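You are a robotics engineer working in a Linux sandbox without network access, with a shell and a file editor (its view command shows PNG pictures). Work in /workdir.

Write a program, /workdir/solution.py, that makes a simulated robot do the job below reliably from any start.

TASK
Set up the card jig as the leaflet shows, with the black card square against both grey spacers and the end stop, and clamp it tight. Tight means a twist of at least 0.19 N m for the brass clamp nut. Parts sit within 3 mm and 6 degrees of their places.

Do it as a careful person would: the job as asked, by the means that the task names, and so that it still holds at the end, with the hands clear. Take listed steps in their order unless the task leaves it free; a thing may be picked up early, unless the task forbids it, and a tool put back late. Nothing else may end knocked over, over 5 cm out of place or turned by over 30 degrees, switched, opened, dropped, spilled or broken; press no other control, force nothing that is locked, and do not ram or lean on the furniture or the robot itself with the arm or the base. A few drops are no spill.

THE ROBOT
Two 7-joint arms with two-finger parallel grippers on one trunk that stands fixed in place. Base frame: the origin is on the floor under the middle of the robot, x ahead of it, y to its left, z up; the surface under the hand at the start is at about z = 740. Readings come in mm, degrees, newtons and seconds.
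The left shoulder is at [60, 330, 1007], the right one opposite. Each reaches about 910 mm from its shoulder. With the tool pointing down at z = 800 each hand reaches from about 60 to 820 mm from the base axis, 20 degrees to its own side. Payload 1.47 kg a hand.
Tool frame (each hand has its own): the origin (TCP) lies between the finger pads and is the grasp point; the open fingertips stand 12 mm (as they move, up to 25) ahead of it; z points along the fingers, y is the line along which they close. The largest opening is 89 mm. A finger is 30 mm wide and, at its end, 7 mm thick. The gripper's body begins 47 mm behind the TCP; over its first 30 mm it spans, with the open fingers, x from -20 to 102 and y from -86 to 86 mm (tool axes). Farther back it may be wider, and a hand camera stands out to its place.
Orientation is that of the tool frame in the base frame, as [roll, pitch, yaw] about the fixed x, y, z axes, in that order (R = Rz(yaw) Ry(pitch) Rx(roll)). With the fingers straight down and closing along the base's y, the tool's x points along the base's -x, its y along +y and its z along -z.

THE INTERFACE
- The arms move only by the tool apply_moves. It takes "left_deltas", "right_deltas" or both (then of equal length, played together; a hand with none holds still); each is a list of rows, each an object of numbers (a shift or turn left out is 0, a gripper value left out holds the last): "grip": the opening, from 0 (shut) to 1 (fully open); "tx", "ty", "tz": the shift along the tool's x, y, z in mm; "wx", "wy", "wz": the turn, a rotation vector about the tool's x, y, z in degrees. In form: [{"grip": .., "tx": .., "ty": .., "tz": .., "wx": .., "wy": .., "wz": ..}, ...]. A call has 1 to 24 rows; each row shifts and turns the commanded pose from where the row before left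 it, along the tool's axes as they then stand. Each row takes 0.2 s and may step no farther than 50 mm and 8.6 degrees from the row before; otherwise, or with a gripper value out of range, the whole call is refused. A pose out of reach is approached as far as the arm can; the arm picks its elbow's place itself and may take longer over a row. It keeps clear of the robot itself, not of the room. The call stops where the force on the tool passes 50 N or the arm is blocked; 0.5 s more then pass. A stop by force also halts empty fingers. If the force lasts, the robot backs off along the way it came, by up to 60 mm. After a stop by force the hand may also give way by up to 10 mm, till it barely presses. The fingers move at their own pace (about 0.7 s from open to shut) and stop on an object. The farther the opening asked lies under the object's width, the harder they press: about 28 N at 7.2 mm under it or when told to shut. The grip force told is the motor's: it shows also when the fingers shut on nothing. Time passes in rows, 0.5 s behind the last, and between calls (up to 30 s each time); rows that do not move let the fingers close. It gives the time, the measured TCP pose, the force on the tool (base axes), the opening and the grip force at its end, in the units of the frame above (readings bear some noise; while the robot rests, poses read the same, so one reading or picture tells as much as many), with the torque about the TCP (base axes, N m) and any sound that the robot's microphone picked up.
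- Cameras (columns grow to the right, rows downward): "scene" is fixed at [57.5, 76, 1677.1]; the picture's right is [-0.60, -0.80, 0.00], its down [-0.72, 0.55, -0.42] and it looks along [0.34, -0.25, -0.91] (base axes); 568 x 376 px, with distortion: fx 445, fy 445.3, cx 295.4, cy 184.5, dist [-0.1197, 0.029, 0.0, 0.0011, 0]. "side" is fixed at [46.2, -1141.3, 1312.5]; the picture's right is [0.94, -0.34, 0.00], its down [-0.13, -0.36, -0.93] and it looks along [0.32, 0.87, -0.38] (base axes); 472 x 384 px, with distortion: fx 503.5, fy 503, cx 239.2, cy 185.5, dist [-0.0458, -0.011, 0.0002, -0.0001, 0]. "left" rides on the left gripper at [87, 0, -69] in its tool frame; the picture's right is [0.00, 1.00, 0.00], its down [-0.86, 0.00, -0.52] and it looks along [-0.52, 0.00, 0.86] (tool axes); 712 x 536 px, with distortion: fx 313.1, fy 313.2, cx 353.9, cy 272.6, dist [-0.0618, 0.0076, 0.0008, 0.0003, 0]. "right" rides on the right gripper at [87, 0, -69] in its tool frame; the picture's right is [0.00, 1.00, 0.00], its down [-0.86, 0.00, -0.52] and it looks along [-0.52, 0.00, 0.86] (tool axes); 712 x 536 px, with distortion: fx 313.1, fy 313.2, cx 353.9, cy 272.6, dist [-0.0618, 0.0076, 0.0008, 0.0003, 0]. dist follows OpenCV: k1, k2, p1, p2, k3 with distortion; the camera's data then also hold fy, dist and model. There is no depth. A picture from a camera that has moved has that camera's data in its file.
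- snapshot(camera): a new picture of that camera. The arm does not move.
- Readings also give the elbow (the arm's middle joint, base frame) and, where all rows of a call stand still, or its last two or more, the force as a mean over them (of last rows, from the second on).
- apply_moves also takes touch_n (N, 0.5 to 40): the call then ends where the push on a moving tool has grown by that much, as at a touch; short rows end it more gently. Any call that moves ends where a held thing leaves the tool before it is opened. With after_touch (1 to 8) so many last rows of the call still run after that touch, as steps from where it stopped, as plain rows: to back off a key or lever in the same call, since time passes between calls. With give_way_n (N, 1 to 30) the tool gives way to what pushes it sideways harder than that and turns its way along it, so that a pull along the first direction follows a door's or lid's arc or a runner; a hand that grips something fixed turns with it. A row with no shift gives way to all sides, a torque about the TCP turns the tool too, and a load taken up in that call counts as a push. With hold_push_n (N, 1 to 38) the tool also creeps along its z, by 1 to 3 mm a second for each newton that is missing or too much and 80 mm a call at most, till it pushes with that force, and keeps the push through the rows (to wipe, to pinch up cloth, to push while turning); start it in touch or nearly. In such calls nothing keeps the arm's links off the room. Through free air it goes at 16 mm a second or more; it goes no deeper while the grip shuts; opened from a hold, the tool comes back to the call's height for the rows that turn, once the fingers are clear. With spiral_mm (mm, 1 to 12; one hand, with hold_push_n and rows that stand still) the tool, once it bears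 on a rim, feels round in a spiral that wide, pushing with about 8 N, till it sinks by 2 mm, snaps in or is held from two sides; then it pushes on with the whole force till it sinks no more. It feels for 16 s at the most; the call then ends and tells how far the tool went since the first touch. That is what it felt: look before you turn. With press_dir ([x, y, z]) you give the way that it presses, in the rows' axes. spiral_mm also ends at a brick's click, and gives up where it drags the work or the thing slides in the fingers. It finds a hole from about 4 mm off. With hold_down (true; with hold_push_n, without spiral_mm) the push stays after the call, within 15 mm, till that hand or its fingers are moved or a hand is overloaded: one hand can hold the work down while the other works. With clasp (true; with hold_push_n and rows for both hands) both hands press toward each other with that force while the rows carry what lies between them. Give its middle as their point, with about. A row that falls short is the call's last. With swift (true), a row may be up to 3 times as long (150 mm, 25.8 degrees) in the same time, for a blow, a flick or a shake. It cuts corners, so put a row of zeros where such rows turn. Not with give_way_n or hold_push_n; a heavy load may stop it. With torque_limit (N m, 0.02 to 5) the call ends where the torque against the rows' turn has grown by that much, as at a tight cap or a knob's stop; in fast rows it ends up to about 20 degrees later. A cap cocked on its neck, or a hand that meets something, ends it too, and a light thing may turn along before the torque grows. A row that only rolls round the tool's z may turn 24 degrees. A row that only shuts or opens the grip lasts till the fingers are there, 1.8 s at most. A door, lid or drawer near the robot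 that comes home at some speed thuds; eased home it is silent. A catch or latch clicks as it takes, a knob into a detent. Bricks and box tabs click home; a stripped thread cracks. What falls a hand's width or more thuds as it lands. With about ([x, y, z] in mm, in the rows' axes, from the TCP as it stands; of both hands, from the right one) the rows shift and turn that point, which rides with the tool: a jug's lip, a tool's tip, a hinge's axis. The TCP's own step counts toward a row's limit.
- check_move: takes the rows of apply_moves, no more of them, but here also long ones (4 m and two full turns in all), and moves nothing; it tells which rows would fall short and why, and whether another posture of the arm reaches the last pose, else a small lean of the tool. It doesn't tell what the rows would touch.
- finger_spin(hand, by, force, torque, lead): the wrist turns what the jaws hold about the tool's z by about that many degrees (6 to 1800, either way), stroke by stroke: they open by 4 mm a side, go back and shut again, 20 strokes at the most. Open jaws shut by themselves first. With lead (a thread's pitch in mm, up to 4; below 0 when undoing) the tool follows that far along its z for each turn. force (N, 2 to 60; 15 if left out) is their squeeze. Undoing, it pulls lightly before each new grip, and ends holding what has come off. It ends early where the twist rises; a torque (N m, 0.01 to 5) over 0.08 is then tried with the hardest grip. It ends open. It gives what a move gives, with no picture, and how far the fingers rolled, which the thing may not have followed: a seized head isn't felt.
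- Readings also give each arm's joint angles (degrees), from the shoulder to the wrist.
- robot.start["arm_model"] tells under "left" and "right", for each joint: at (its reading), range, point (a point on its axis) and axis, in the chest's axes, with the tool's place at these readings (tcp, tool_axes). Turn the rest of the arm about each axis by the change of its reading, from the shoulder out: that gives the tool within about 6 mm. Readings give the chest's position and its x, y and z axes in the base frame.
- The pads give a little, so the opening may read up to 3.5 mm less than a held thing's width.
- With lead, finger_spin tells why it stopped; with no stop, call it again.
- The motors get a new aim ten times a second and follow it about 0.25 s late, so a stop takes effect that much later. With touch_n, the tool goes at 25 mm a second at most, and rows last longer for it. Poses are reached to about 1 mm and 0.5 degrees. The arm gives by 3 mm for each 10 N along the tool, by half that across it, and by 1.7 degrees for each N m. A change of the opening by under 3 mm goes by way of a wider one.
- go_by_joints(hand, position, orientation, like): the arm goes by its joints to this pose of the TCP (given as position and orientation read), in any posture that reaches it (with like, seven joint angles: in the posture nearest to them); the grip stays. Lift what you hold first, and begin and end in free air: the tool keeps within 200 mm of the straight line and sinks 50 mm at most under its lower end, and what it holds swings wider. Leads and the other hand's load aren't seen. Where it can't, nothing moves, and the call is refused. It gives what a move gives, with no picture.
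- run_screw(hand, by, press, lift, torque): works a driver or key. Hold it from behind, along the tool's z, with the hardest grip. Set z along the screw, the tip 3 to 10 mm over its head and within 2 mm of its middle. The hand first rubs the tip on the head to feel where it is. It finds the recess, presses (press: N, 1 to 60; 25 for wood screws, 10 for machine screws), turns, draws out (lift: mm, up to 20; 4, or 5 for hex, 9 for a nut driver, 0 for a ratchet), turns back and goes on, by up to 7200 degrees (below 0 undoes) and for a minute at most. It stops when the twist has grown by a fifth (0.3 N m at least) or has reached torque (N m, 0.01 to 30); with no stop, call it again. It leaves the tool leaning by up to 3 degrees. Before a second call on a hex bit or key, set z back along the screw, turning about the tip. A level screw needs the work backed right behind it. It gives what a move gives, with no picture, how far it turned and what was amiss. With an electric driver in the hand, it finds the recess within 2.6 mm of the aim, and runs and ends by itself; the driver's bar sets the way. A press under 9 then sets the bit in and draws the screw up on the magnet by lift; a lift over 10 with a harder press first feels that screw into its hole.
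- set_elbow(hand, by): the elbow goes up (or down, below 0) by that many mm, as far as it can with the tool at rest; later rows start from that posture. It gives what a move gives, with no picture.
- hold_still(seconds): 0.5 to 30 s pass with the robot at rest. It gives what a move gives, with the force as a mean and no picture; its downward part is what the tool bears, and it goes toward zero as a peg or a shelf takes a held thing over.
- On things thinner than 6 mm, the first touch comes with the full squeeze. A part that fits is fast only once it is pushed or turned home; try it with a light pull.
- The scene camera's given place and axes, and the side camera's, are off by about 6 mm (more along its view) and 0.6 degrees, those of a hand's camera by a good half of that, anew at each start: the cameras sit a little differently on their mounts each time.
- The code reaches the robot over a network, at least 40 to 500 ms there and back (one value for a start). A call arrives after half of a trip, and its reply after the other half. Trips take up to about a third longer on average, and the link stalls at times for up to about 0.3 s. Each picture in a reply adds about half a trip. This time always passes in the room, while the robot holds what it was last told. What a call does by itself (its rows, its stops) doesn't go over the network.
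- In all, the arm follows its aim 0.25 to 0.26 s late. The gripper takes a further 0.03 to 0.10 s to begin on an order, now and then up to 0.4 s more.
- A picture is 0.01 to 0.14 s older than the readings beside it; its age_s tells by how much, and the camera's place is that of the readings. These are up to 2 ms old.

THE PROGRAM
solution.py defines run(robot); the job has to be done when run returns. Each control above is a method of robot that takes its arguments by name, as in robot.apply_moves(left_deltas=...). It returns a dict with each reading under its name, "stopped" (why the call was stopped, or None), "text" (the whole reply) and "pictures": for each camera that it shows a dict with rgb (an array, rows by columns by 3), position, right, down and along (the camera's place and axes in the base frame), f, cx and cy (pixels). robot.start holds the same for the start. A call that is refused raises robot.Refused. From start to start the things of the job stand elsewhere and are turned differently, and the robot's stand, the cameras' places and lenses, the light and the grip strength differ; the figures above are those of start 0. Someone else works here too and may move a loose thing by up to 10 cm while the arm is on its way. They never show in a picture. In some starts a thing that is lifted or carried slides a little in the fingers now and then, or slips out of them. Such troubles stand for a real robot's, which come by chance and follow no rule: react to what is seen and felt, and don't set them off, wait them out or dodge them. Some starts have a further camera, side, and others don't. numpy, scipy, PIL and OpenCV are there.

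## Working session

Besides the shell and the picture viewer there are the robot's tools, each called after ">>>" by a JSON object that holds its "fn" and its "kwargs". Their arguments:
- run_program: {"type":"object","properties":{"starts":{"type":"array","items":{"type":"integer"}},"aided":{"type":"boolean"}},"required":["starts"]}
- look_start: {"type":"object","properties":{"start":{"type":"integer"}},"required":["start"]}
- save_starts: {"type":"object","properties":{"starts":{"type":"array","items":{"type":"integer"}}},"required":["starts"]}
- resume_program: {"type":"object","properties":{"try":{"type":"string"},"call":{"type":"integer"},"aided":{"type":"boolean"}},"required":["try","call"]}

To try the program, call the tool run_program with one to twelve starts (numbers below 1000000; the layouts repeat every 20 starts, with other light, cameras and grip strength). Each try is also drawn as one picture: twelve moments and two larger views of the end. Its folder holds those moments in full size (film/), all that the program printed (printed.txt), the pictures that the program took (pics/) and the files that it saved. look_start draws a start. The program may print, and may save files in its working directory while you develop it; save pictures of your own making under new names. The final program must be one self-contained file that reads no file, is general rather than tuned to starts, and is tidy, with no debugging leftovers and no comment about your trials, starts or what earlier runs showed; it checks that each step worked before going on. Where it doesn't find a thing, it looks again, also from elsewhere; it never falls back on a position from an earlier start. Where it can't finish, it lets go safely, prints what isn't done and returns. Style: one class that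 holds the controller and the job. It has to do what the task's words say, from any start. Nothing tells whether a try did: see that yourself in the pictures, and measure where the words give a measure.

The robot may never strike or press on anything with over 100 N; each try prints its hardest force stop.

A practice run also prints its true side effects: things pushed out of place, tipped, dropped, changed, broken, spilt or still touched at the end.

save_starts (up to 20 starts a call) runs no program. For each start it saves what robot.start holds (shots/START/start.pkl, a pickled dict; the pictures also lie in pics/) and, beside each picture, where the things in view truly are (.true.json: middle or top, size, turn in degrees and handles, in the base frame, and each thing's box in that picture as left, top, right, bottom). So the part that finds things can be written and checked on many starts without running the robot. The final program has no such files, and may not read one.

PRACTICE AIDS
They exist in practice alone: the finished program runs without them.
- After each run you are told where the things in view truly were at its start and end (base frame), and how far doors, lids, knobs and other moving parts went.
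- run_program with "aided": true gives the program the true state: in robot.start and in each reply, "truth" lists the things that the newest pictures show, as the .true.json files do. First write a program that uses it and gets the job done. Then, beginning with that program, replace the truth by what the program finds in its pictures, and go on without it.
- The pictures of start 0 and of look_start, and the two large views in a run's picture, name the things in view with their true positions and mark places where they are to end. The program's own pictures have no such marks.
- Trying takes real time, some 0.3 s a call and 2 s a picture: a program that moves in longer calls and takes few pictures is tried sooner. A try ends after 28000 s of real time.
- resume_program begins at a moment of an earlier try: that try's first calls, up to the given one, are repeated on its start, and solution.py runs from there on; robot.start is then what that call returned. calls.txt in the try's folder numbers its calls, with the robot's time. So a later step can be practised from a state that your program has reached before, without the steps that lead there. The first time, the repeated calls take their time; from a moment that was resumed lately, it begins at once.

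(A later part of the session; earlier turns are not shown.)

```bash
cd /workdir && cat src/a_geometry.py
```

```text
"""Set up the card jig: riser, two spacers, end stop, card, toe clamp and brass nut.

Lengths are in mm and angles in degrees. Poses are 4 x 4 matrices. Unless said otherwise they are
in the bench frame: the origin is the middle of the plate's top as it is first seen, x runs toward
the end stop, y toward the spacers and z up. Each arm measures that frame, and its camera's mount,
for itself.
"""
from contextlib import suppress
from functools import cache
from itertools import product
from types import SimpleNamespace

import cv2
import numpy as np
from numpy.linalg import inv as inverse, norm
from scipy.optimize import least_squares, minimize
from scipy.spatial.transform import Rotation


# ---------------------------------------------------------------------------------- poses

def pose(at=(0, 0, 0), yaw=0.0, pitch=0.0, roll=0.0):
    matrix = np.eye(4)
    matrix[:3, :3] = Rotation.from_euler('xyz', [roll, pitch, yaw], degrees=True).as_matrix()
    matrix[:3, 3] = at
    return matrix


def nudge(step):
    """The pose that shifts by step[:3] and turns by the rotation vector step[3:]."""
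    matrix = np.eye(4)
    matrix[:3, :3] = cv2.Rodrigues(np.radians(np.asarray(step[3:6], float)))[0]
    matrix[:3, 3] = step[:3]
    return matrix


def step_of(matrix):
    """The inverse of nudge."""
    return np.r_[matrix[:3, 3], Rotation.from_matrix(matrix[:3, :3]).as_rotvec(degrees=True)]


def apply(matrix, points):
    return np.asarray(points, float) @ matrix[:3, :3].T + matrix[:3, 3]


def raised(matrix, height):
    return pose((0, 0, height)) @ matrix


def downward(at, yaw=0.0, lean=0.0):
    """A tool pose with the fingers down. At yaw 0 the camera is on the robot's side, and a
    positive lean lifts the camera."""
    return pose(at, yaw) @ pose(pitch=180 + lean)


def heading(tool):
    """The yaw of a tool pose, as downward takes it."""
    return np.degrees(np.arctan2(-tool[0, 1], tool[1, 1]))


def tilt(matrix):
    """The angle between a pose's z axis and the vertical."""
    return np.degrees(np.arccos(min(1.0, abs(matrix[2, 2]))))


def wrap(angle):
    return (angle + 180.0) % 360.0 - 180.0


def turned(matrix, turn):
    """The pose turned about its own origin, by a turn given in the outer frame."""
    return pose(matrix[:3, 3]) @ turn @ pose(-matrix[:3, 3]) @ matrix


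def apart(one, other):
    """How far two poses differ, a degree counting as a millimetre."""
    return norm(step_of(inverse(one) @ other))


def between(start, goal, pace, turn=None):
    """Poses on the straight way to the goal, pace mm or 8 degrees apart at most. turn is the way
    round about the vertical, if not the shortest."""
    if turn is None:
        turn = wrap(heading(goal) - heading(start))
    shift = goal[:3, 3] - start[:3, 3]
    swing = step_of(inverse(start) @ pose(yaw=-turn) @ goal) * (0, 0, 0, 1, 1, 1)
    count = int(max(norm(shift) / pace, (abs(turn) + norm(swing)) / 8.0)) + 1
    return [pose(share * shift) @ turned(start @ nudge(share * swing), pose(yaw=share * turn))
            for share in np.arange(1, count + 1) / count]


# ---------------------------------------------------------------------------------- shapes

def block(low, high, is_round=False):
    """A solid between two corners: a box, or an upright cylinder."""
    low, high = np.array(low, float), np.array(high, float)
    return pose((low + high) / 2), (high - low) / 2, is_round


def placed(matrix, solids):
    return [(matrix @ frame, half, is_round) for frame, half, is_round in solids]


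def clearance(points, solids):
    """The distance from each point to the nearest solid; negative inside one."""
    least = np.full(len(points), np.inf)
    for frame, half, is_round in solids:
        local = (points - frame[:3, 3]) @ frame[:3, :3]
        out = np.abs(local) - half
        if is_round:
            out = np.c_[np.hypot(local[:, 0], local[:, 1]) - half[0], out[:, 2]]
        least = np.minimum(least, norm(np.maximum(out, 0), axis=1) + np.minimum(out.max(1), 0))
    return least


def floor_under(points, solids):
    """The height of the highest of the level solids over or under each point."""
    height = np.full(len(points), -np.inf)
    for frame, half, _ in solids:
        over = (np.abs((points[:, :2] - frame[:2, 3]) @ frame[:2, :2]) < half[:2]).all(1)
        height[over] = np.maximum(height[over], frame[2, 3] + half[2])
    return height


def hidden(points, eye, solids):
    """Which points one of the solids, taken as a box, hides from the eye."""
    behind = np.zeros(len(points), bool)
    for frame, half, _ in solids:
        start = (eye - frame[:3, 3]) @ frame[:3, :3]
        way = (points - eye) @ frame[:3, :3] + 1e-9
        first, second = (-half - start) / way, (half - start) / way
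        enter, leave = np.minimum(first, second).max(1), np.maximum(first, second).min(1)
        behind |= (enter < leave) & (enter < 1) & (leave > 0)
    return behind


def edge(start, end, one, other, graze=0.17, margin=1.5):
    """Samples of an edge, as rows of: point, direction, the normals of its two faces, and graze.
    The edge shows where the sight line meets one of the faces at more than that sine; with no
    graze it shows only as part of the outline."""
    start, end = np.array(start, float), np.array(end, float)
    length = norm(end - start)
    if length < 2 * margin + 1:
        spots = [0.5]
    else:
        spots = np.linspace(margin, length - margin, max(2, int(length / 2.5))) / length
    return [np.r_[start + s * (end - start), (end - start) / length, one, other, graze] for s in spots]


def circle(radius, sides, x=0.0, y=0.0):
    angles = np.arange(sides) * 2 * np.pi / sides
    return np.c_[x + radius * np.cos(angles), y + radius * np.sin(angles)]


def rectangle(length, width):
    return np.array([(-1, -1), (1, -1), (1, 1), (-1, 1)]) * (length / 2, width / 2)


def prism(outline, bottom, top, graze=0.17, margin=1.5):
    """The edges of an upright prism over an anticlockwise outline."""
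    outline = np.array(outline, float)
    sides = np.roll(outline, -1, axis=0) - outline
    normals = np.c_[sides[:, 1], -sides[:, 0], 0 * sides[:, 0]] / norm(sides, axis=1)[:, None]
    rows = []
    for i, (corner, side) in enumerate(zip(outline, sides)):
        for z, up in ((top, 1), (bottom, -1)):
            rows += edge((*corner, z), (*(corner + side), z), (0, 0, up), normals[i], graze, margin)
        rows += edge((*corner, bottom), (*corner, top), normals[i - 1], normals[i], graze * (len(outline) < 12))
    return np.array(rows)


def bores(places, radius, bottom, top):
    """The edges at both ends of upright holes along the x axis."""
    rows = []
    for x, (z, up) in product(places, ((top, 1), (bottom, -1))):
        ring = circle(radius, 16, x)
        for start, end in zip(ring, np.roll(ring, -1, axis=0)):
            rows += edge((*start, z), (*end, z), (0, 0, up), (0, 0, up), 0.45)
    return np.array(rows).reshape(-1, 13)


def on_side(edges):
    """The edges of a prism, turned so that its outline stands in the x-z plane."""
    turn = pose(roll=90)[:3, :3]
    return np.c_[(edges[:, :12].reshape(-1, 3) @ turn.T).reshape(-1, 12), edges[:, 12]]


class Part(SimpleNamespace):
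    __eq__, __hash__ = object.__eq__, object.__hash__


def make_part(name, size, colour, body, holes, bore, depths, rests, is_round=False, solids=None):
    """A loose part. Its frame is in its middle, with x along it and z along its holes. body holds
    its edges as they show in a picture. depths says how far below its top the fingertips may hold
    it, the best first. rests lists the ways it can lie on a level surface, the right way up first,
    each as the height of its middle, its pitch and its roll."""
    half = np.array(size, float) / 2
    frame, extent, _ = solids[0] if solids else block(-half, half)
    underside = frame[2, 3] - extent[2]
    return Part(
        name=name, size=2 * half, colour=colour, holes=holes, depths=depths, underside=underside,
        rests=[pose((0, 0, z), 0, pitch, roll) for z, pitch, roll in rests], is_round=is_round,
        symmetric=solids is None, solids=solids or [block(-half, half, is_round)],
        edges=np.vstack([body, bores(holes, bore, underside, half[2])]))


RISER = make_part('riser block', (72, 48, 12), 'blue', prism(rectangle(71.8, 47.8), -5.4, 6),
                  holes=(-20, 20), bore=3.45, depths=(8, 6), rests=[(6, 0, 0), (24, 0, 90)])
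SPACER = make_part('grey spacer', (29, 29, 16), 'grey', prism(circle(14.45, 36), -6.8, 7.6),
                   holes=(0,), bore=4.05, depths=(10, 7), rests=[(8, 0, 0), (14.5, 0, 90)], is_round=True)
STOP = make_part('end stop', (48, 18, 20), 'white', prism(rectangle(47.8, 17.8), -9.5, 10),
                 holes=(-14, 14), bore=3.45, depths=(10, 6.3), rests=[(10, 0, 0), (9, 0, 90), (24, 90, 0)])
CARD = make_part('black card', (85.8, 54, 0.8), 'black', prism(rectangle(85.6, 53.9), -0.4, 0.4, 0, 4),
                 holes=(), bore=0, depths=(3.5,), rests=[(0.4, 0, 0)])
CLAMP = make_part('toe clamp', (68.6, 22, 21), 'yellow',
                  on_side(prism([(-34.3, 2.5), (26.3, 2.5), (26.3, -10.5), (34.3, -10.5), (34.3, 10.5),
                                 (-34.3, 10.5)], -10.9, 10.9)),
                  holes=(-3.4, 20.6), bore=3.45, depths=(10, 8, 6),
                  rests=[(5, -12, 0), (11, 0, 90), (11, 0, -90), (10.5, 0, 180)],
                  solids=[block((-34.3, -11, 2.5), (34.3, 11, 10.5)), block((26.3, -11, -10.5), (34.3, 11, 10.5))])
NUT = make_part('brass nut', (24, 24, 14), 'brass', prism(circle(12.1, 36), -1.3, 7),
                holes=(0,), bore=3.2, depths=(9, 7), rests=[(7, 0, 0), (12, 0, 90)], is_round=True)


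# ---------------------------------------------------------------------------------- the jig

PLATE_SIZE = (135.0, 165.0)
BOARD_TOP, TABLE_TOP = -12.0, -20.0
PLATE_HEIGHT = 760.0        # about how high the plate's top is above the floor
PINS = ((17.5, 7.5, 8), (-22.5, 7.5, 8), (25.5, 49.3, 12), (-30.5, 49.3, 12), (49.7, 21.5, 14),
        (49.7, -6.5, 14), (-2.5, -42.5, 34), (-2.5, -66.5, 23))     # x, y, height
PIN_SOLIDS = [block((x - 3, y - 3, 0), (x + 3, y + 3, height), True) for x, y, height in PINS]
PLATE = block((-67.5, -82.5, -60), (67.5, 82.5, 0))
BOARD = block((-107.5, -199, -60), (92.5, 191, BOARD_TOP))
SURFACES = [BOARD,
            block((-122, -210, -60), (600, 900, TABLE_TOP)),        # the table
            block((-107.5, 206, -60), (92.5, 646, BOARD_TOP))]      # the neighbouring board
POSTS = [block((39, -131, -60), (56, -121, 1)), block((39, -165, -60), (56, -155, 1)),     # for the clamp
         block((6, 129, -60), (15, 161, 0)), block((66, 129, -60), (75, 161, 0))]          # for the card
CARD_REST = block((26, 129, -60), (55, 161, 0))                     # a card whose middle is here lies on both posts
NEIGHBOURS = [block((20, 224, -60), (44, 248, 21), True),           # the other kit's two fittings,
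              block((20, 284, -60), (44, 308, 33), True),
              block((-35, 343, -60), (65, 540, -4)),                # its stand,
              block((-33, 445, -60), (53, 531, 67), True),
              block((-92, 215, -60), (-58, 640, 11)),               # its row of parts
              block((215, 340, -60), (600, 900, 110))]              # and the engraver
FIXTURES = SURFACES + POSTS + NEIGHBOURS
UNSEEN = block((-122, -210, -60), (600, 900, 10))                   # where loose parts may lie


def make_step(part, at, yaw, pin_top, home=2.5):
    """A step of the leaflet, with the part's seat on the plate. rise is how far above its seat the
    part meets the top of its pins, and home how far above its seat it may be let go."""
    return SimpleNamespace(part=part, seat=pose(at, yaw), rise=pin_top - at[2] - part.underside, home=home)


STEPS = [make_step(RISER, (-2.5, 7.5, 6), 0, 8),
         make_step(SPACER, (25.5, 49.3, 8), 0, 12),
         make_step(SPACER, (-30.5, 49.3, 8), 0, 12),
         make_step(STOP, (49.7, 7.5, 10), 90, 14),
         make_step(CARD, (-2.0, 8.0, 12.4), 0, 20),
         make_step(CLAMP, (-2.5, -45.9, 10.5), -90, 34),
         make_step(NUT, (-2.5, -42.5, 28), 0, 34, home=9)]
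CARD_STEP = 4


def card_gaps(card, seated):
    """The gaps from the card to each spacer and to the end stop."""
    gaps = []
    for part, matrix in seated:
        x, y, _ = np.abs(apply(inverse(card), matrix[:3, 3]))
        if part is SPACER:
            gaps.append(y - (CARD.size[1] + SPACER.size[1]) / 2)
        elif part is STOP:
            gaps.append(x - (CARD.size[0] + STOP.size[1]) / 2)
    return gaps


# ---------------------------------------------------------------------------------- the robot

SIDE = {'left': 1, 'right': -1}
FULL_OPENING = 89.0
RIGHTING_TURN = 72.0        # turned this far, a part falls on to its next face by itself
CAMERA_MOUNT = pose((86.8, 0, -69.6), 90, 0, -31.15)


def fingertip(opening):
    """How far the fingertips stand ahead of the tool's origin; they swing forward as they shut."""
    return -30.0 + np.sqrt(55.0 ** 2 - (opening / 2 - 8.9) ** 2)


def hand_solids(opening):
    """The fingers and the gripper's body as the hand camera sees them, in the tool frame."""
    half, tip = opening / 2, fingertip(opening)
    solids = [block((-40, -90, -80), (22, 90, -43))]
    for inner, outer, end in ((half - 1, half + 10, tip + 1.5), (half - 1, half + 45, tip - 36)):
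        solids += [block((-17, inner, -60), (17, outer, end)), block((-17, -outer, -60), (17, -inner, end))]
    return solids


@cache
def hand_points(narrow, wide):
    """Points on the fingers, as they move between two openings, and on the hand above them."""
    points = []
    for opening in (narrow, wide):
        half, tip = opening / 2, fingertip(opening)
        points += product(np.linspace(-15, 15, 7), (half + 1, half + 4.5, half + 8.3), tip - np.array([0, 7, 14, 25]))
        points += product((-15, 0, 15), (half + 15,), (tip - 40,))
        points += product((-20, 20), (half + 42,), (-47, -77))
    points += product((50, 104), (0, 25), (-47, -95))
    points += [(x, y, z) for x, y in circle(48, 8) for z in (-100, -170, -250)]
    points = np.array(points, float)
    return np.vstack([points, points * (1, -1, 1)])


def inside(part, matrix, solids):
    """Whether the middle of the part's body lies in one of the solids."""
    return clearance((matrix @ part.solids[0][0])[None, :3, 3], solids)[0] < 0


def same_place(part, one, other):
    """Whether two poses are too near each other to be those of two such parts."""
    return norm(one[:3, 3] - other[:3, 3]) < 22 or inside(part, one, placed(other, part.solids))


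def nearest_rest(part, matrix):
    """Which of the part's ways to lie comes nearest to the pose."""
    return max(part.rests, key=lambda rest: rest[2, :3] @ matrix[2, :3])


def pinches(card):
    """The ways to pinch up a card that lies flat on a surface. Level fingertips would ride over its
    edges, so they lean and take it with their lower corners."""
    for turn, lean, aside in product((0, 180), (-15, 15), (0, -8, 8)) if tilt(card) < 2.5 else ():
        corner = (-15 * np.sign(lean), 0, fingertip(CARD.size[1]))
        tool = pose(yaw=turn) @ downward((aside, 0, 0), 0, lean) @ inverse(pose(corner))
        yield SimpleNamespace(held=inverse(tool), across=CARD.size[1], cost=30 + 0.5 * abs(aside), pinch=True)


def holds(part, matrix, righting):
    """The ways to hold a part as it lies. Each has its pose in the tool frame, its width between the
    pads, and what speaks against that hold. For righting, the fingers close along the axis that the
    part has to turn about, and lean far enough to either side to allow that turn."""
    body, half, _ = part.solids[0]
    stand = np.eye(4)
    stand[:3, :3] = np.round(nearest_rest(part, matrix)[:3, :3])
    length, width, height = 2 * np.abs(stand[:3, :3]) @ half
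    if stand[2, 2] > 0:
        depths = part.depths
        turns = range(0, 360, 15 if part.is_round else 90 if part in (RISER, STOP) else 180)
    else:
        depths = min(height / 2 + 5, height - 3, 19) - np.array([0, 2.5])
        turns = range(0, 360, 90) if not righting else (90, 270) if stand[0, 0] else (0, 180)
    leans = (-10, -16, RIGHTING_TURN - 10, RIGHTING_TURN - 16) if righting else (0, -8, 8, -16, 16)
    for turn, (rank, depth), lean in product(turns, enumerate(depths), leans):
        across = width if turn % 180 == 0 else length
        asides = (0, -9, 9) if length - across > 20 else (0,)
        if part is CARD:
            asides = (0, -12, 12, -24, 24)
        for aside in asides:
            tool = pose(yaw=turn) @ downward((aside, 0, 0), 0, lean) @ pose((0, 0, depth - height / 2 - fingertip(across)))
            cost = 4 * rank + (0.1 if righting else 0.7) * abs(lean) + 0.5 * abs(aside) + 3 * (across > width)
            yield SimpleNamespace(held=inverse(tool) @ stand @ inverse(body), across=across, cost=cost, pinch=False)
    if part is CARD:
        yield from pinches(matrix)


def squeezed(part, held):
    """A part's pose in the tool frame, once the pads have centred it and turned it flat between them."""
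    if not part.is_round or abs(held[1, 2]) > 0.7:
        axis = held[:3, np.abs(held[1, :3]).argmax()]
        swing = np.cross(axis * np.sign(axis[1]), (0, 1, 0))
    else:
        swing = np.cross(held[:3, 2], held[:3, 2] * (1, 0, 1))
    held = turned(held, nudge(np.r_[0, 0, 0, np.degrees(swing)]))
    return pose((0, -(held @ part.solids[0][0])[1, 3], 0)) @ held


def tippings(part, lie):
    """The poses, just over a surface, from which a part that lay on its side falls the right way."""
    turn = step_of(lie) * (0, 0, 0, 1, 1, 1)
    for sense in (-1, 1) if part.symmetric and part is not NUT or lie[2, 2] < -0.5 else (-1,):
        tipped = nudge(turn * (1 + sense * RIGHTING_TURN / norm(turn)))
        yield raised(tipped, max(21.0, 4 - apply(tipped, part.edges[:, :3])[:, 2].min()))
```

```bash
cd /workdir && sed -n 1,380p src/d_job.py
```

```text
# ---------------------------------------------------------------------------------- the job

CALIBRATION_VIEWS = (((30, 0), 270, 30, 15), ((0, -75), 185, 30, -8), ((0, 75), 190, 40, 8),
                     ((-20, 0), 170, 105, 0), ((0, 0), 200, 160, 25))     # aim, distance, wrist turn, lean
LOOKOUTS = ((10, 0), (0, -130), (100, 300), (0, 140), (110, -80), (110, 120), (110, 450), (-30, 320))
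CARD_DROP = (-1.5, -7.0, 5.0)   # where the card is let go, from its seat: a finger needs room by the spacers
CARD_GAP = 0.5                  # the least gap that a picture can tell from none
CARD_OVERLAP = -2.0             # with less of a gap, the card's edge lies on top of the stop
NUT_TORQUE = 0.27               # N m; safely over the 0.19 that counts as tight
BLOCKED = 100.0                 # the cost of a pose in which the hand would touch something


class Unfinished(Exception):
    """The job cannot go on; the text says why."""


class CardJig:
    """The controller of both arms, and the job."""

    def __init__(self, robot):
        self.robot = robot
        self.state = robot.start
        self.bench = {}                                         # the bench frame, as each arm reads it
        self.plate = np.eye(4)                                  # where the plate is now
        self.mount = dict.fromkeys(SIDE, CAMERA_MOUNT)
        self.white = {}                                         # for each hand that is calibrated
        self.active = None                                      # the hand that is over the bench
        self.load = None                                        # the hold on the part in that hand
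        self.leaflet = []
        self.loose = []                                         # (part, pose) as last seen
        self.seated = []                                        # (part, pose) on the jig
        self.misses = []                                        # (hand, tool pose) of grips that failed

    # ------------------------------------------------------------------ the arms

    def tool(self, hand):
        roll, pitch, yaw = self.state[hand + '_orientation']
        return inverse(self.bench[hand]) @ pose(self.state[hand + '_position'], yaw, pitch, roll)

    def opening(self, hand):
        return self.state[hand + '_width']

    def shoulder(self, hand):
        return apply(inverse(self.bench[hand]), (60, 330 * SIDE[hand], 1007))

    def bearing(self, hand, point):
        x, y, _ = point - self.shoulder(hand)
        return np.degrees(np.arctan2(y, x))

    def wrist_turn(self, hand, tool):
        """Where the last joint stands in its range of one turn. At both ends of that range the
        camera points at the arm's own shoulder; the elbow can make up for some 25 degrees more."""
        return SIDE[hand] * (heading(tool) - self.bearing(hand, tool[:3, 3])) % 360

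    def stretch(self, hand, tool):
        """The distance from shoulder to wrist; the straight arm spans 649 mm."""
        wrist = apply(tool, (0, 0, -247)) - self.shoulder(hand)
        along = wrist @ tool[:3, 2]
        return np.hypot(along, norm(wrist - along * tool[:3, 2]) - 76)

    def turn_toward(self, hand, start, goal):
        """The turn about the vertical from start to goal that the wrist can make."""
        joint = self.state[hand + '_joint angles'][6] + 180
        now = joint + wrap(self.wrist_turn(hand, start) - joint)
        ends = self.wrist_turn(hand, goal) + np.array([-360, 0, 360])
        end = min(ends[(ends > -15) & (ends < 375)], key=lambda value: abs(value - now))
        swing = wrap(self.bearing(hand, goal[:3, 3]) - self.bearing(hand, start[:3, 3]))
        return SIDE[hand] * (end - now) + swing

    def nearer_hand(self, point):
        return min(SIDE, key=lambda hand: norm(self.shoulder(hand) - point) - 60 * (hand == self.active))

    # ------------------------------------------------------------------ moving

    def send(self, hand, rows, **options):
        """Play rows; False if the robot stopped them."""
        for first in range(0, len(rows), 24):
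            self.state = self.robot.apply_moves(**{hand + '_deltas': rows[first:first + 24]}, **options)
            if self.state['stopped']:
                return False
        return True

    def move(self, hand, goal, pace=35.0, turn=None, opening=None, **options):
        """Go straight to a pose, by pace mm a row; False if the robot stopped on the way."""
        start = self.tool(hand)
        way = [start] + between(start, goal, pace, turn)
        rows = [dict(zip(('tx', 'ty', 'tz', 'wx', 'wy', 'wz'), step_of(inverse(last) @ here).tolist()))
                for last, here in zip(way, way[1:])]
        if opening is not None:
            rows[0]['grip'] = min(1.0, float(opening) / FULL_OPENING)
        return self.send(hand, rows, **options)

    def shift(self, hand, by, pace=35.0, **options):
        return self.move(hand, pose(by) @ self.tool(hand), pace, **options)

    def settle(self, hand, goal, within):
        """Correct the error that a move has left; False if the robot stopped."""
        for _ in range(5):
            error = goal[:3, 3] - self.tool(hand)[:3, 3]
            if norm(error[:2]) < within and abs(error[2]) < 1.5:
                break
            if not self.shift(hand, 0.7 * error, 5):
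                return False
        return True

    def grip(self, hand, opening):
        self.send(hand, [{'grip': float(np.clip(opening / FULL_OPENING, 0, 1))}])

    def rise(self, hand, height):
        """Go straight up to at least this height; False if the robot stopped."""
        lack = height - self.tool(hand)[2, 3]
        return lack < 2 or self.shift(hand, (0, 0, lack), 11 if self.load else 25)

    def unfold(self, hand):
        """An upper arm that is turned over backward brings the first joint to its end on the far
        side of the bench. Swing such an arm over, high above the bench, so that it leans forward."""
        _, lean, twist, *_ = self.state[hand + '_joint angles']
        if lean < 0 and twist < 0 and self.rise(hand, 190):
            bearing = self.bearing(hand, np.zeros(3))
            turn = float(np.clip(self.wrist_turn(hand, self.tool(hand)), 40, 320))
            spot = apply(pose(self.shoulder(hand) * (1, 1, 0), bearing), (480, 0, 200))
            goal = self.bench[hand] @ downward(spot, bearing + SIDE[hand] * turn)
            with suppress(self.robot.Refused):
                self.state = self.robot.go_by_joints(
                    hand=hand, position=goal[:3, 3].tolist(),
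                    orientation=Rotation.from_matrix(goal[:3, :3]).as_euler('xyz', degrees=True).tolist(),
                    like=[float(-SIDE[hand] * bearing - 35), 15, 40, 105, -10, 65, turn - 175])

    def travel(self, hand, goal, opening=None):
        """Go to a pose over the things on the bench; False if the hand did not get there."""
        if self.active != hand:
            self.park('left' if hand == 'right' else 'right')
            self.active = hand
        points = hand_points(self.opening(hand), opening or self.opening(hand))
        if self.load:
            points = np.vstack([points, apply(self.load.held, self.load.part.edges[::2, :3])])
        solids = self.obstacles() + [UNSEEN]
        for _ in range(3):
            self.unfold(hand)
            start = self.tool(hand)
            turn = self.turn_toward(hand, start, goal)
            for height in range(20, 240, 8):
                up, over = (raised(end, max(0.0, height - end[2, 3])) for end in (start, goal))
                swept = np.vstack([apply(tool, points) for tool in [up] + between(up, over, 12, turn)])
                if clearance(swept, solids).min() > 9:
                    break
            if not (self.rise(hand, height) and self.move(hand, over, 22 if self.load else 40, turn, opening)):
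                return False
            if apart(self.tool(hand), over) < 6:
                return over[2, 3] < goal[2, 3] + 2 or self.move(hand, goal, 10, touch_n=10)
        return False

    def park(self, hand):
        """Take a hand up and away to its own side."""
        side, plate = SIDE[hand], self.bench[hand][:3, 3]
        self.rise(hand, 130)
        spot = apply(inverse(self.bench[hand]), (330, side * max(330, 370 + side * plate[1]), plate[2] + 290))
        goal = downward(spot, self.bearing(hand, spot) + side * 40)
        self.move(hand, goal, 45, self.turn_toward(hand, self.tool(hand), goal))

    # ------------------------------------------------------------------ looking

    def look(self, hand):
        picture = self.robot.snapshot(camera=hand)['pictures'][hand]
        tool = self.tool(hand)
        return make_view(picture, tool @ self.mount[hand], placed(tool, hand_solids(self.opening(hand))))

    def look_at(self, hand, point, distance, turn=25.0, lean=12.0):
        """Picture a point from above, with the wrist at the given place in its range."""
        bearing = self.bearing(hand, point)
        sight = np.array([-np.sin(np.radians(22)), 0, np.cos(np.radians(22))])
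        about = downward((0, 0, 0), bearing + SIDE[hand] * turn, lean) @ pose(-CAMERA_MOUNT[:3, 3] - distance * sight)
        for toward_shoulder in range(0, 45, 4):
            goal = pose(point, bearing) @ pose(pitch=-toward_shoulder) @ pose(yaw=-bearing) @ about
            gap = clearance(apply(goal, hand_points(FULL_OPENING, FULL_OPENING)), self.obstacles()).min()
            if self.stretch(hand, goal) < 625 and gap > 12:
                break
        self.travel(hand, goal, None if self.load else FULL_OPENING)
        self.state = self.robot.hold_still(seconds=0.5)
        return self.look(hand)

    def find_plate(self):
        """Place the jig roughly, from the first pictures or else from new ones."""
        pictures = self.state['pictures']
        score, plate = max((spot_plate(fixed_view(pictures[name])) for name in ('scene', 'right', 'left')),
                           key=lambda result: result[0])
        lookouts = [(430, -100), (430, -350), (430, 150), (580, -100)]
        while score < 0.75:
            if not lookouts:
                raise Unfinished('the jig plate was not found')
            self.bench = dict.fromkeys(SIDE, pose((*lookouts.pop(0), PLATE_HEIGHT)))
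            view = self.look_at(self.nearer_hand(np.zeros(3)), np.zeros(3), 420)
            score, plate = spot_plate(reframed(view, self.bench['right']))
        self.bench = dict.fromkeys(SIDE, plate)

    def ready(self, hand):
        """Before a hand's first work, measure the plate and the camera's mount with it."""
        if hand in self.white:
            return hand
        for _ in range(3):
            views = [self.look_at(hand, apply(self.plate, (*aim, 0)), *stance) for aim, *stance in CALIBRATION_VIEWS]
            score, plate = spot_plate(reframed(views[0], self.bench[hand]))
            plate = inverse(self.bench[hand]) @ plate if score > 0.75 and not self.white else self.plate
            correction, plate, support = fit_plate(views, plate, calibrating=True)
            if support > 0.7:
                break
        else:
            raise Unfinished('the jig plate could not be measured')
        error = plate @ inverse(self.plate)
        measured = self.bench[hand] @ error
        self.bench.update({arm: measured for arm in SIDE if arm not in self.white})
        self.mount[hand] = self.mount[hand] @ correction
        views = [reframed(view, inverse(error)) for view in views[:3]]
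        for view in views:
            view.camera = view.camera @ correction
        self.white[hand] = find_white(views[0])
        self.leaflet = self.leaflet or find_leaflet(views)
        for view in reversed(views):
            self.scan(hand, view)
        return hand

    def follow_plate(self, hand, view):
        """The plate lies loose on its board. If the view doesn't show it in its place, look for it
        from above and take the new place over; True if that was needed."""
        def fit(guess):
            on_top = placed(guess @ inverse(self.plate), self.solids(self.seated))
            if self.load:
                on_top += placed(self.tool(hand) @ self.load.held, self.load.part.solids)
            _, plate, support = fit_plate([behind(view, on_top)], guess)
            return pose((*plate[:2, 3], 0), step_of(plate)[5]), support

        plate, support = fit(self.plate)
        if support > 0.8 and apart(plate, self.plate) < 1.6:
            return False
        for turn in (25, 115, 205):
            view = self.look_at(hand, self.plate[:3, 3], 270, turn)
            plate, support = fit(self.plate)
            if support < 0.8:
                plate, support = fit(inverse(self.bench[hand]) @ spot_plate(reframed(view, self.bench[hand]))[1])
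            if support > 0.7:
                shift, self.plate = plate @ inverse(self.plate), plate
                self.seated = [(part, shift @ matrix) for part, matrix in self.seated]
                if self.load:
                    self.load.target = shift @ self.load.target
                return True
        raise Unfinished('the jig plate is no longer seen')

    def solids(self, things, but=None):
        """The solids of (part, pose) pairs, but for the one at the given pose."""
        return [solid for part, matrix in things for solid in placed(matrix, part.solids)
                if but is None or norm(matrix[:3, 3] - but[:3, 3]) > 8]

    def obstacles(self, but=None):
        jig = placed(self.plate, [PLATE] + PIN_SOLIDS) + self.solids(self.seated)
        return FIXTURES + self.leaflet + jig + self.solids(self.loose, but)

    def floors(self):
        """What a loose part may lie on."""
        return SURFACES + placed(self.plate, [PLATE]) + self.solids(self.seated[:1])

    def scan(self, hand, view, sought=None):
        """Bring the list of loose parts up to date with a view; gives the poses of the sought kind."""
        wanted = list(dict.fromkeys(step.part for step in STEPS[len(self.seated):]))
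        taken = POSTS + NEIGHBOURS + self.leaflet + self.solids(self.seated)
        reach = 0.9 * view.camera[2, 3]
        found = survey(wanted, sought, view, self.white[hand], reach, self.floors(), taken)

        def stands(part, matrix):
            """Whether an earlier sighting still holds."""
            gone = part is sought and norm(matrix[:2, 3] - aim_of(view)) < reach - 40 and in_sight(
                view, apply(matrix, part.edges[:, :3])).all()
            return not gone and not any(other is part and same_place(part, matrix, place) for other, place in found)

        self.loose = found + [thing for thing in self.loose if thing[0] in wanted and stands(*thing)]
        return [matrix for part, matrix in found if part is sought]

    def forget(self, part, matrix):
        """Strike whatever was thought to lie in the place of this part."""
        self.loose = [(other, place) for other, place in self.loose if not (
            same_place(part, place, matrix) if other is part else inside(other, place, placed(matrix, part.solids)))]

    def inspect(self, part, point):
        """Measure the part near this point from two close views. Gives its pose and the views, or None."""
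        hand = self.ready(self.nearer_hand(point))
        aside = apply(pose(yaw=self.bearing(hand, point)), (0, -50 * np.sign(point[1]), 0))
        views, guesses = [], []
        for aim in (point + aside, point):
            views.append(self.look_at(hand, aim, 185))
            guesses += [guess for guess in self.scan(hand, views[-1], part) if norm(guess[:2, 3] - point[:2]) < 50]
        fits = []
        for guess in guesses:
            others = self.solids(self.seated) + self.solids([thing for thing in self.loose if thing[0] is not part])
            fits.append(fit_resting(part, guess, [behind(view, others) for view in views], self.floors()))
        fits = [(matrix, support) for matrix, support in fits if support > 0.6]
        if not fits:
            return None
        matrix, _ = max(fits, key=lambda fit: fit[1] - 0.01 * norm(fit[0][:2, 3] - point[:2]))
        self.forget(part, matrix)
        self.loose.append((part, matrix))
        return matrix, views

    def locate(self, part):
        """Find a loose part of this kind: where it was last seen, else round there, else anywhere."""
        lookouts = [np.array([*place, BOARD_TOP]) for place in LOOKOUTS]
        if part is SPACER:
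            lookouts.insert(0, lookouts.pop(2))
        misses = 0
        while lookouts and misses < 6:
            known = [matrix for other, matrix in self.loose if other is part]
            if known:
                matrix = min(known, key=lambda matrix: norm(matrix[:3, 3]))
                result = self.inspect(part, matrix[:3, 3])
                if result:
                    return result
                misses += 1
                self.forget(part, matrix)
                lookouts.insert(0, matrix[:3, 3])
            hand = self.ready(self.nearer_hand(lookouts[0]))
            self.scan(hand, self.look_at(hand, lookouts.pop(0), 270, turn=25 + 20 * misses), part)
        raise Unfinished(f'the {part.name} was not found')

    # ------------------------------------------------------------------ planning a hold

    def effort(self, hand, tool, points, solids):
        """How awkward a pose is for the hand: BLOCKED or more if it touches something."""
        stretch = self.stretch(hand, tool)
        if not 290 < stretch < 642:
            return np.inf
        gap = clearance(apply(tool, points), solids).min()
        wrist = abs(self.wrist_turn(hand, tool) - 180) + 2 * max(0.0, tilt(tool) - 20)
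        return (0.5 * max(0.0, stretch - 615) + 3 * max(0.0, 4 - gap) + BLOCKED * (gap < 1)
                + 0.15 * max(0.0, wrist - 165) + 2 * (1 - np.cos(np.radians(heading(tool)))))

    def best_target(self, hold, targets, solids):
        """The easiest of the poses to bring a held part to, and its cost."""
        points = hand_points(hold.across, hold.across + 5)
        costs = [self.effort(hold.hand, target @ inverse(hold.held), points, solids) for target in targets]
        return targets[np.argmin(costs)], min(costs)

    def plan(self, part, matrix, targets, righting=False):
        """The easiest hold by which the part can be taken from its pose and put at one of the targets."""
        solids = self.obstacles(matrix)
        options = []
        for way, hand, room in product(holds(part, matrix, righting), SIDE, (7, 3.5)):
            hold = SimpleNamespace(part=part, hand=hand, room=room, **vars(way))
            points = hand_points(hold.across, min(hold.across + 2 * room, FULL_OPENING))
            tool = matrix @ inverse(hold.held)
            hold.cost += self.effort(hand, raised(tool, 2 * hold.pinch), points, solids)
            hold.cost += 3 * ((room < 7) != hold.pinch) + (hand != self.active)
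            hold.cost += 8 * sum(other == hand and apart(tool, missed) < 25 for other, missed in self.misses)
            options.append(hold)
        best = SimpleNamespace(cost=np.inf)
        for hold in sorted(options, key=lambda hold: hold.cost):
            if hold.cost >= best.cost:
                break
            hold.target, cost = self.best_target(hold, targets, solids)
            hold.cost += cost
            if hold.cost < best.cost:
                best = hold
        return best

    def free_places(self, lie, but=None):
        """The given pose, at any yaw, in the roomiest places on the board."""
        frame, half, _ = BOARD
        places = ground_grid((-80, -170), (81, 171), BOARD_TOP, 10).reshape(-1, 3)
        standing = [solid for solid in self.obstacles(but) if solid[0][2, 3] + solid[1][2] > BOARD_TOP + 1]
        room = np.minimum(clearance(places + (0, 0, 4), standing), (half - np.abs(places - frame[:3, 3]))[:, :2].min(1))
        targets = []
        while not targets or room.max() > 38:
            place = places[room.argmax()]
            targets += [pose(place, yaw) @ lie for yaw in range(0, 360, 30)]
            room[norm(places - place, axis=1) < 50] = 0
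        return targets

    # ------------------------------------------------------------------ handling a part

    def holding(self):
        hold = self.load
        return -5 < self.opening(hold.hand) - hold.across < 4 and self.state[hold.hand + '_grasp_force'] > 0.8
```

```bash
cd /workdir && sed -n 380,722p src/d_job.py
```

```text
        return -5 < self.opening(hold.hand) - hold.across < 4 and self.state[hold.hand + '_grasp_force'] > 0.8

    def take(self, hold, matrix, views):
        """Look once more from just above the part, then grip it; False if that failed."""
        part, hand = hold.part, self.ready(hold.hand)
        tool = matrix @ inverse(hold.held)
        self.misses.append((hand, tool))
        if not self.travel(hand, tool @ pose((0, 0, -32)), hold.across + 2 * hold.room):
            return False
        others = self.solids(self.seated) + self.solids(self.loose, matrix)
        views = [behind(view, others) for view in views + [self.look(hand)]]
        seen, _ = fit_resting(part, matrix, views, self.floors())
        seen, support = fit_part(part, seen, views[-1:], (2, 2, 0.1, 0.1, 0.1, 2), (4, 2.5, 1.5))
        if support < 0.55:
            return False
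        tool = seen @ inverse(hold.held)
        above = tool @ pose((0, 0, -16))
        if self.move(hand, above, 8, touch_n=6) and self.settle(hand, above, 0.8):
            self.move(hand, raised(tool, -5 * hold.pinch), 2, touch_n=3)
        if apart(self.tool(hand), tool) < 4.5:
            hold.held = inverse(self.tool(hand)) @ seen
            if hold.pinch:
                self.pinch_up(hand)
            else:
                self.grip(hand, 0)
            self.load = hold
            if self.holding():
                hold.held = squeezed(part, hold.held)
                self.misses.pop()
                self.forget(part, matrix)
                self.draw_clear(seen)
                return True
            self.load = None
            self.grip(hand, hold.across + 2 * hold.room)
        self.move(hand, self.tool(hand) @ pose((0, 0, -35)), 12)
        return False

    def pinch_up(self, hand):
        """Close gently on a card, with the fingertips on the surface under it, and lift it off."""
        still = [{'tz': 0.0}] * 4
        self.send(hand, still + [{'grip': float(CARD.size[1] - 3) / FULL_OPENING}] + still, hold_push_n=3)
        self.shift(hand, (0, 0, 6), 2)

    def draw_clear(self, matrix):
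        """Slide a gripped part out from under the card's overhang, so that lifting it leaves the card."""
        for card in [place for part, place in self.loose if part is CARD]:
            outline = apply(inverse(card) @ matrix, self.load.part.edges[:, :3])
            under = outline[(np.abs(outline[:, :2]) < CARD.size[:2] / 2 + 3).all(1) & (outline[:, 2] < 3)]
            if len(under):
                depths = CARD.size[:2] / 2 + 6 - np.abs(under[:, :2]).min(0)
                axis = depths.argmin()
                away = card[:2, axis] * np.sign(under[:, axis].mean())
                self.shift(self.load.hand, (*(away * depths[axis]), 0.5), 3, touch_n=15)

    def measure_hold(self, view):
        """See how the part sits in the fingers, as it may have slid; False if it is not seen there."""
        hold = self.load
        tool = self.tool(hold.hand)
        slides = sorted(product((0, -4, 4), (0, 4, 8), (0, -12, 12)), key=lambda slide: np.abs(slide) @ (1, 1, 0.3))
        best, best_support = None, 0.35
        for x, z, pitch in slides:
            guess = pose((x, 0, z)) @ turned(hold.held, pose(pitch=pitch))
            matrix, support = fit_part(hold.part, tool @ guess, [view], (3, 0.7, 1.5, 0.3, 2.5, 0.3), axes=tool)
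            if support > best_support + 0.1:
                best, best_support = matrix, support
            if best_support > 0.75:
                break
        if best is not None:
            hold.held = inverse(tool) @ best
        return best is not None

    def carry(self, height):
        """Bring the held part to this height over its target, and look at it. Gives the view, or
        None if the part is lost or cannot get there."""
        hold = self.load
        if self.travel(hold.hand, raised(hold.target, height) @ inverse(hold.held)) and self.holding():
            view = self.look(hold.hand)
            if self.measure_hold(view):
                return view
        return None

    def line_up(self, height):
        """Bring the held part to this height over its seat, wherever the plate now is; False if that failed."""
        view = self.carry(height)
        if view and self.follow_plate(self.load.hand, view):
            view = self.holding() and self.carry(height)
        return bool(view)

    def let_go(self):
        """Open the fingers and draw them back. Gives the part's pose as it was let go."""
        hold, self.load = self.load, None
        matrix = self.tool(hold.hand) @ hold.held
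        self.grip(hold.hand, hold.across + 5)
        self.move(hold.hand, self.tool(hold.hand) @ pose((0, 0, -35)), 8)
        return matrix

    def set_down(self):
        """Put the held part down at its target on the board, to be taken anew."""
        hold = self.load
        self.carry(12)
        if self.holding():
            self.shift(hold.hand, (0, 0, hold.target[2, 3] - (self.tool(hold.hand) @ hold.held)[2, 3] - 10), 2, touch_n=3)
        self.release()

    def release(self):
        """Let go of a part that is not at its seat, or of nothing if it has slipped out."""
        part = self.load.part
        matrix = self.let_go()
        matrix[2, 3] = max(floor_under(matrix[None, :3, 3], self.floors())[0], TABLE_TOP) + part.size[2] / 2
        self.loose.append((part, matrix))

    def give_up_hold(self):
        """Be rid of the held part safely after a failed move."""
        hold = self.load
        if self.holding():
            lie = nearest_rest(hold.part, self.tool(hold.hand) @ hold.held)
            hold.target, _ = self.best_target(hold, self.free_places(raised(lie, 3)), self.obstacles())
            self.set_down()
        else:
            print(f'The {hold.part.name} slipped out of the fingers.')
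            self.release()

    def slide(self, part, matrix, spot, strokes, press=3):
        """Press the shut fingertips on a spot of a part and slide it by strokes of x, y and yaw.
        Where the part is held up, the fingertips slip on over it."""
        hand = self.ready(self.nearer_hand(spot))
        heights = apply(matrix, part.edges[:, :3])[:, 2]
        points, solids = hand_points(0, 0), self.obstacles(matrix)
        touches = [downward((*spot[:2], heights.max() + fingertip(0)), yaw) for yaw in range(0, 360, 30)]
        touch = min(touches, key=lambda tool: self.effort(hand, tool, points, solids))
        if self.travel(hand, raised(touch, 14), opening=1):
            self.shift(hand, (0, 0, -20 - np.ptp(heights)), 2, touch_n=2)
            for x, y, yaw in strokes:
                self.move(hand, pose((x, y, 0)) @ turned(self.tool(hand), pose(yaw=yaw)), 1, hold_push_n=press)
            self.shift(hand, (0, 0, 25), 4)

    def slide_clear(self, part, matrix):
        """Slide a part that the fingers cannot get at to where it has more room."""
        outline = apply(matrix, part.edges[::3, :3])
        spot, floor = (matrix @ part.solids[0][0])[:3, 3], outline[:, 2].min()
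        standing = [solid for solid in self.obstacles(matrix) if solid[0][2, 3] + solid[1][2] > floor + 3]

        def merit(way):
            room = np.array([clearance(outline + share * way, standing).min() for share in np.linspace(0, 1, 9)])
            ground = floor_under(spot + way + np.c_[circle(20, 8), np.zeros(8)], self.floors()).min()
            return min(room[-1], 16) + 10 * (room.min() - room[0]) - 0.1 * norm(way) + min(0, ground - floor + 3)

        way = max((np.r_[way, 0] for length in (15, 30) for way in circle(length, 24)), key=merit)
        self.slide(part, matrix, spot, [way], press=4)
        self.forget(part, matrix)
        self.loose.append((part, pose(way) @ matrix))

    def rearrange(self, part, matrix, views):
        """Turn a part that lies on its side, or move one that cannot go to its seat from where it lies."""
        lie = nearest_rest(part, matrix)
        hold = SimpleNamespace(cost=np.inf)
        if lie is not part.rests[0]:
            targets = [target for tipped in tippings(part, lie) for target in self.free_places(tipped, matrix)]
            hold = self.plan(part, matrix, targets, righting=True)
        if hold.cost >= BLOCKED and part is not CARD:
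            hold = self.plan(part, matrix, self.free_places(raised(lie, 3), matrix))
        if hold.cost >= BLOCKED:
            self.slide_clear(part, matrix)
        elif self.take(hold, matrix, views):
            self.set_down()

    # ------------------------------------------------------------------ the steps

    def push_on_pins(self, step):
        """Lower the held part on to its pins; False if it did not go on."""
        hold = self.load
        hand = hold.hand
        for _ in range(3):
            if not self.line_up(step.rise + 10):
                return False
            goal = hold.target @ inverse(hold.held)
            if clearance(apply(goal, hand_points(hold.across, hold.across)), self.obstacles()).min() < -2:
                return False
            above = raised(goal, step.rise + 2.5)
            if self.move(hand, above, 3, touch_n=10) and self.settle(hand, above, 0.4):
                self.shift(hand, (0, 0, goal[2, 3] - self.tool(hand)[2, 3] - 3), 1.5, touch_n=9)
            if self.holding() and self.tool(hand)[2, 3] - goal[2, 3] > step.home:
                down = -self.tool(hand)[2, :3]
                self.send(hand, [{'tz': 0.0}] * 2, hold_push_n=12, spiral_mm=4, press_dir=down.tolist())
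            if self.holding() and self.tool(hand)[2, 3] - goal[2, 3] < step.home:
                return True
        return False

    def lay_card(self, step):
        """Lower the held card on to the riser, a little short of the spacers and the end stop."""
        hold = self.load
        if not self.line_up(12):
            return False
        goal = hold.target @ inverse(hold.held)
        if self.move(hold.hand, raised(goal, 3), 3, touch_n=5) and self.settle(hold.hand, raised(goal, 3), 0.4):
            self.shift(hold.hand, (0, 0, -12), 1, touch_n=2.5)
        return self.holding() and self.tool(hold.hand)[2, 3] - goal[2, 3] < 1

    def slide_card_home(self, card):
        """Slide a card that has come down askew on the riser to where it would have been laid;
        False if too little of it is over the riser for that."""
        seat = self.plate @ STEPS[CARD_STEP].seat
        spot = apply(seat, np.clip(apply(inverse(seat), card[:3, 3]), (-20, -14, 0), (20, 10, 0)))
        on_card = apply(inverse(card), spot) * (1, 1, 0)
        turn = wrap(2 * step_of(inverse(card) @ seat)[5]) / 2
        if (np.abs(on_card[:2]) > CARD.size[:2] / 2 - 4).any() or abs(turn) > 50:
            return False
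        home = pose((*seat[:2, 3] + np.array(CARD_DROP[:2]) - (2, 0), 0), turn) @ pose(-card[:3, 3] * (1, 1, 0))
        self.slide(CARD, card, spot, [(*(apply(home, spot) - spot)[:2], turn)])
        self.forget(CARD, card)
        self.loose.append((CARD, seat))
        return True

    def is_seated(self, step, matrix):
        """Whether a pose is that of the step's part on its pins, or of the card on the riser."""
        error = inverse(self.plate @ step.seat) @ matrix
        turn = 0 if step.part.is_round else abs(step_of(error)[5])
        turn = min(turn, 180 - turn) if step.part.symmetric else turn
        if step.part is CARD:
            return norm(error[:2, 3]) < 12 and abs(error[2, 3]) < 1.5 and tilt(matrix) < 2.5 and turn < 8
        return norm(error[:2, 3]) < 2.5 and -2 < error[2, 3] < step.home and tilt(matrix) < 5 and turn < 4

    def place(self, step):
        """Get the step's part to its seat, whatever happens to it on the way."""
        part = step.part
        turns = range(0, 360, 15) if part.is_round else (0, 180) if part.symmetric else (0,)
        seats = [pose(CARD_DROP if part is CARD else (0, 0, 0)) @ step.seat @ pose(yaw=turn) for turn in turns]
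        for _ in range(12):
            matrix, views = self.locate(part)
            if self.is_seated(step, matrix):
                self.forget(part, matrix)
                return matrix
            if part is CARD and self.slide_card_home(matrix):
                continue
            upright = nearest_rest(part, matrix) is part.rests[0]
            hold = self.plan(part, matrix, [self.plate @ seat for seat in seats]) if upright else None
            if hold is None or hold.cost >= BLOCKED:
                self.rearrange(part, matrix, views)
            elif self.take(hold, matrix, views):
                if not (self.lay_card if part is CARD else self.push_on_pins)(step):
                    self.give_up_hold()
                    continue
                matrix = self.let_go()
                view = behind(self.look(hold.hand), self.solids(self.seated))
                matrix[2, 3] = matrix[2, 3] if part is NUT else step.seat[2, 3]
                matrix, support = fit_part(part, matrix, [view], (1.5, 1.5, 1.5, 0.5, 0.5, 2))
                if support > 0.55 and self.is_seated(step, matrix):
                    return matrix
                self.loose.append((part, matrix))
        raise Unfinished(f'the {part.name} could not be put in its place')

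    def measure_gaps(self):
        """Look at the card on the riser. Gives its gaps to the spacers and the end stop."""
        hand = self.ready(self.nearer_hand(np.zeros(3)))
        for turn in (25, 60, 100):
            view = self.look_at(hand, self.plate[:3, 3], 160, turn)
            self.follow_plate(hand, view)
            view = behind(view, self.solids(self.seated[CARD_STEP + 1:]))
            for i, (part, matrix) in enumerate(self.seated[1:CARD_STEP + 1], 1):
                matrix, support = fit_part(part, matrix, [view], (3, 3, 0.2, 0.1, 0.1, 3), (10, 6, 3, 1.5))
                if part is CARD and support < 0.8:
                    matrix, support = fit_resting(part, matrix, [view], self.floors())
                if support > 0.55:
                    self.seated[i] = part, matrix
                    if part is CARD:
                        return card_gaps(matrix, self.seated)
        raise Unfinished('the card is no longer seen on the riser')

    def square_card(self):
        """Slide the card up to the spacers, along them to the end stop, and against the spacers
        again, till it is seen to touch all three. An edge that lies on one of them is drawn off first."""
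        for press in (3, 4, 6, 8):
            gaps = self.measure_gaps()
            if CARD_OVERLAP < min(gaps) and max(gaps) < CARD_GAP:
                return
            card, seat = self.seated[CARD_STEP][1], self.plate @ STEPS[CARD_STEP].seat
            x, y, _ = seat[:3, 3] - card[:3, 3]
            strokes = [(0, y + 3, 0), (x + 3, 1.5, 0), (0, 3, 0)]
            if min(gaps) < CARD_OVERLAP:
                strokes = [(x - 4, y - 5, 0), (0, 8, 0), (7, 1.5, 0), (0, 3, 0)]
            self.slide(CARD, card, card[:3, 3] + (0, 1, 0), strokes, press)
            self.seated[CARD_STEP] = CARD, seat
        self.check_card()

    def check_card(self):
        gaps = self.measure_gaps()
        if min(gaps) < CARD_OVERLAP or max(gaps) > 2 * CARD_GAP:
            raise Unfinished('the card is not square against the spacers and the end stop')

    def tighten(self):
        """Run the nut down its stud and tighten it."""
        seat = self.plate @ STEPS[-1].seat
        hand = self.ready(self.nearer_hand(seat[:3, 3]))
        yaw = self.bearing(hand, seat[:3, 3]) + SIDE[hand] * 180 + 75
        height = self.seated[-1][1][2, 3]
        for _ in range(3):
            tool = downward((*seat[:2, 3], height - 2 + fingertip(NUT.size[0])), yaw)
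            tight = False
            if self.travel(hand, raised(tool, 22), NUT.size[0] + 12) and self.settle(hand, raised(tool, 22), 0.5):
                self.move(hand, tool, 3, touch_n=5)
                self.settle(hand, tool, 0.5)
                for _ in range(6):
                    self.state = self.robot.finger_spin(hand=hand, by=1800, lead=1.0, torque=NUT_TORQUE)
                    if self.state['stopped']:
                        tight = 'torque asked for' in self.state['stopped']
                        break
                self.grip(hand, NUT.size[0] + 14)
                self.shift(hand, (0, 0, 35), 8)
            view = self.look(hand)
            self.follow_plate(hand, view)
            seat = self.plate @ STEPS[-1].seat
            fits = [fit_part(NUT, raised(seat, rise), [view], (0.6, 0.6, 3, 0.1, 0.1, 0.1)) for rise in (0, 3, 6)]
            nut, support = max(fits, key=lambda fit: fit[1])
            height = nut[2, 3] if support > 0.5 else seat[2, 3] + 1
            self.seated[-1] = NUT, raised(seat, height - seat[2, 3])
            if tight and support > 0.5 and height < seat[2, 3] + 2:
                return
        raise Unfinished('the nut is not tight')

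    def run(self):
        try:
            self.find_plate()
            self.ready('right')
            for step in STEPS:
                matrix = self.place(step)
                self.seated.append((step.part, matrix if step.part in (CARD, NUT) else self.plate @ step.seat))
                print(f'The {step.part.name} is in its place.')
                if step.part in (CARD, NUT):
                    self.square_card()
            self.tighten()
            self.check_card()
            print('The card is square and clamped tight.')
        except (Unfinished, self.robot.Refused) as problem:
            if self.load:
                self.give_up_hold()
            left = [step.part.name for step in STEPS[len(self.seated):]] + ['clamping']
            print(f'Not finished: {problem}. Still to do: {", ".join(left)}.')
        if self.active:
            self.park(self.active)


def run(robot):
    CardJig(robot).run()
```

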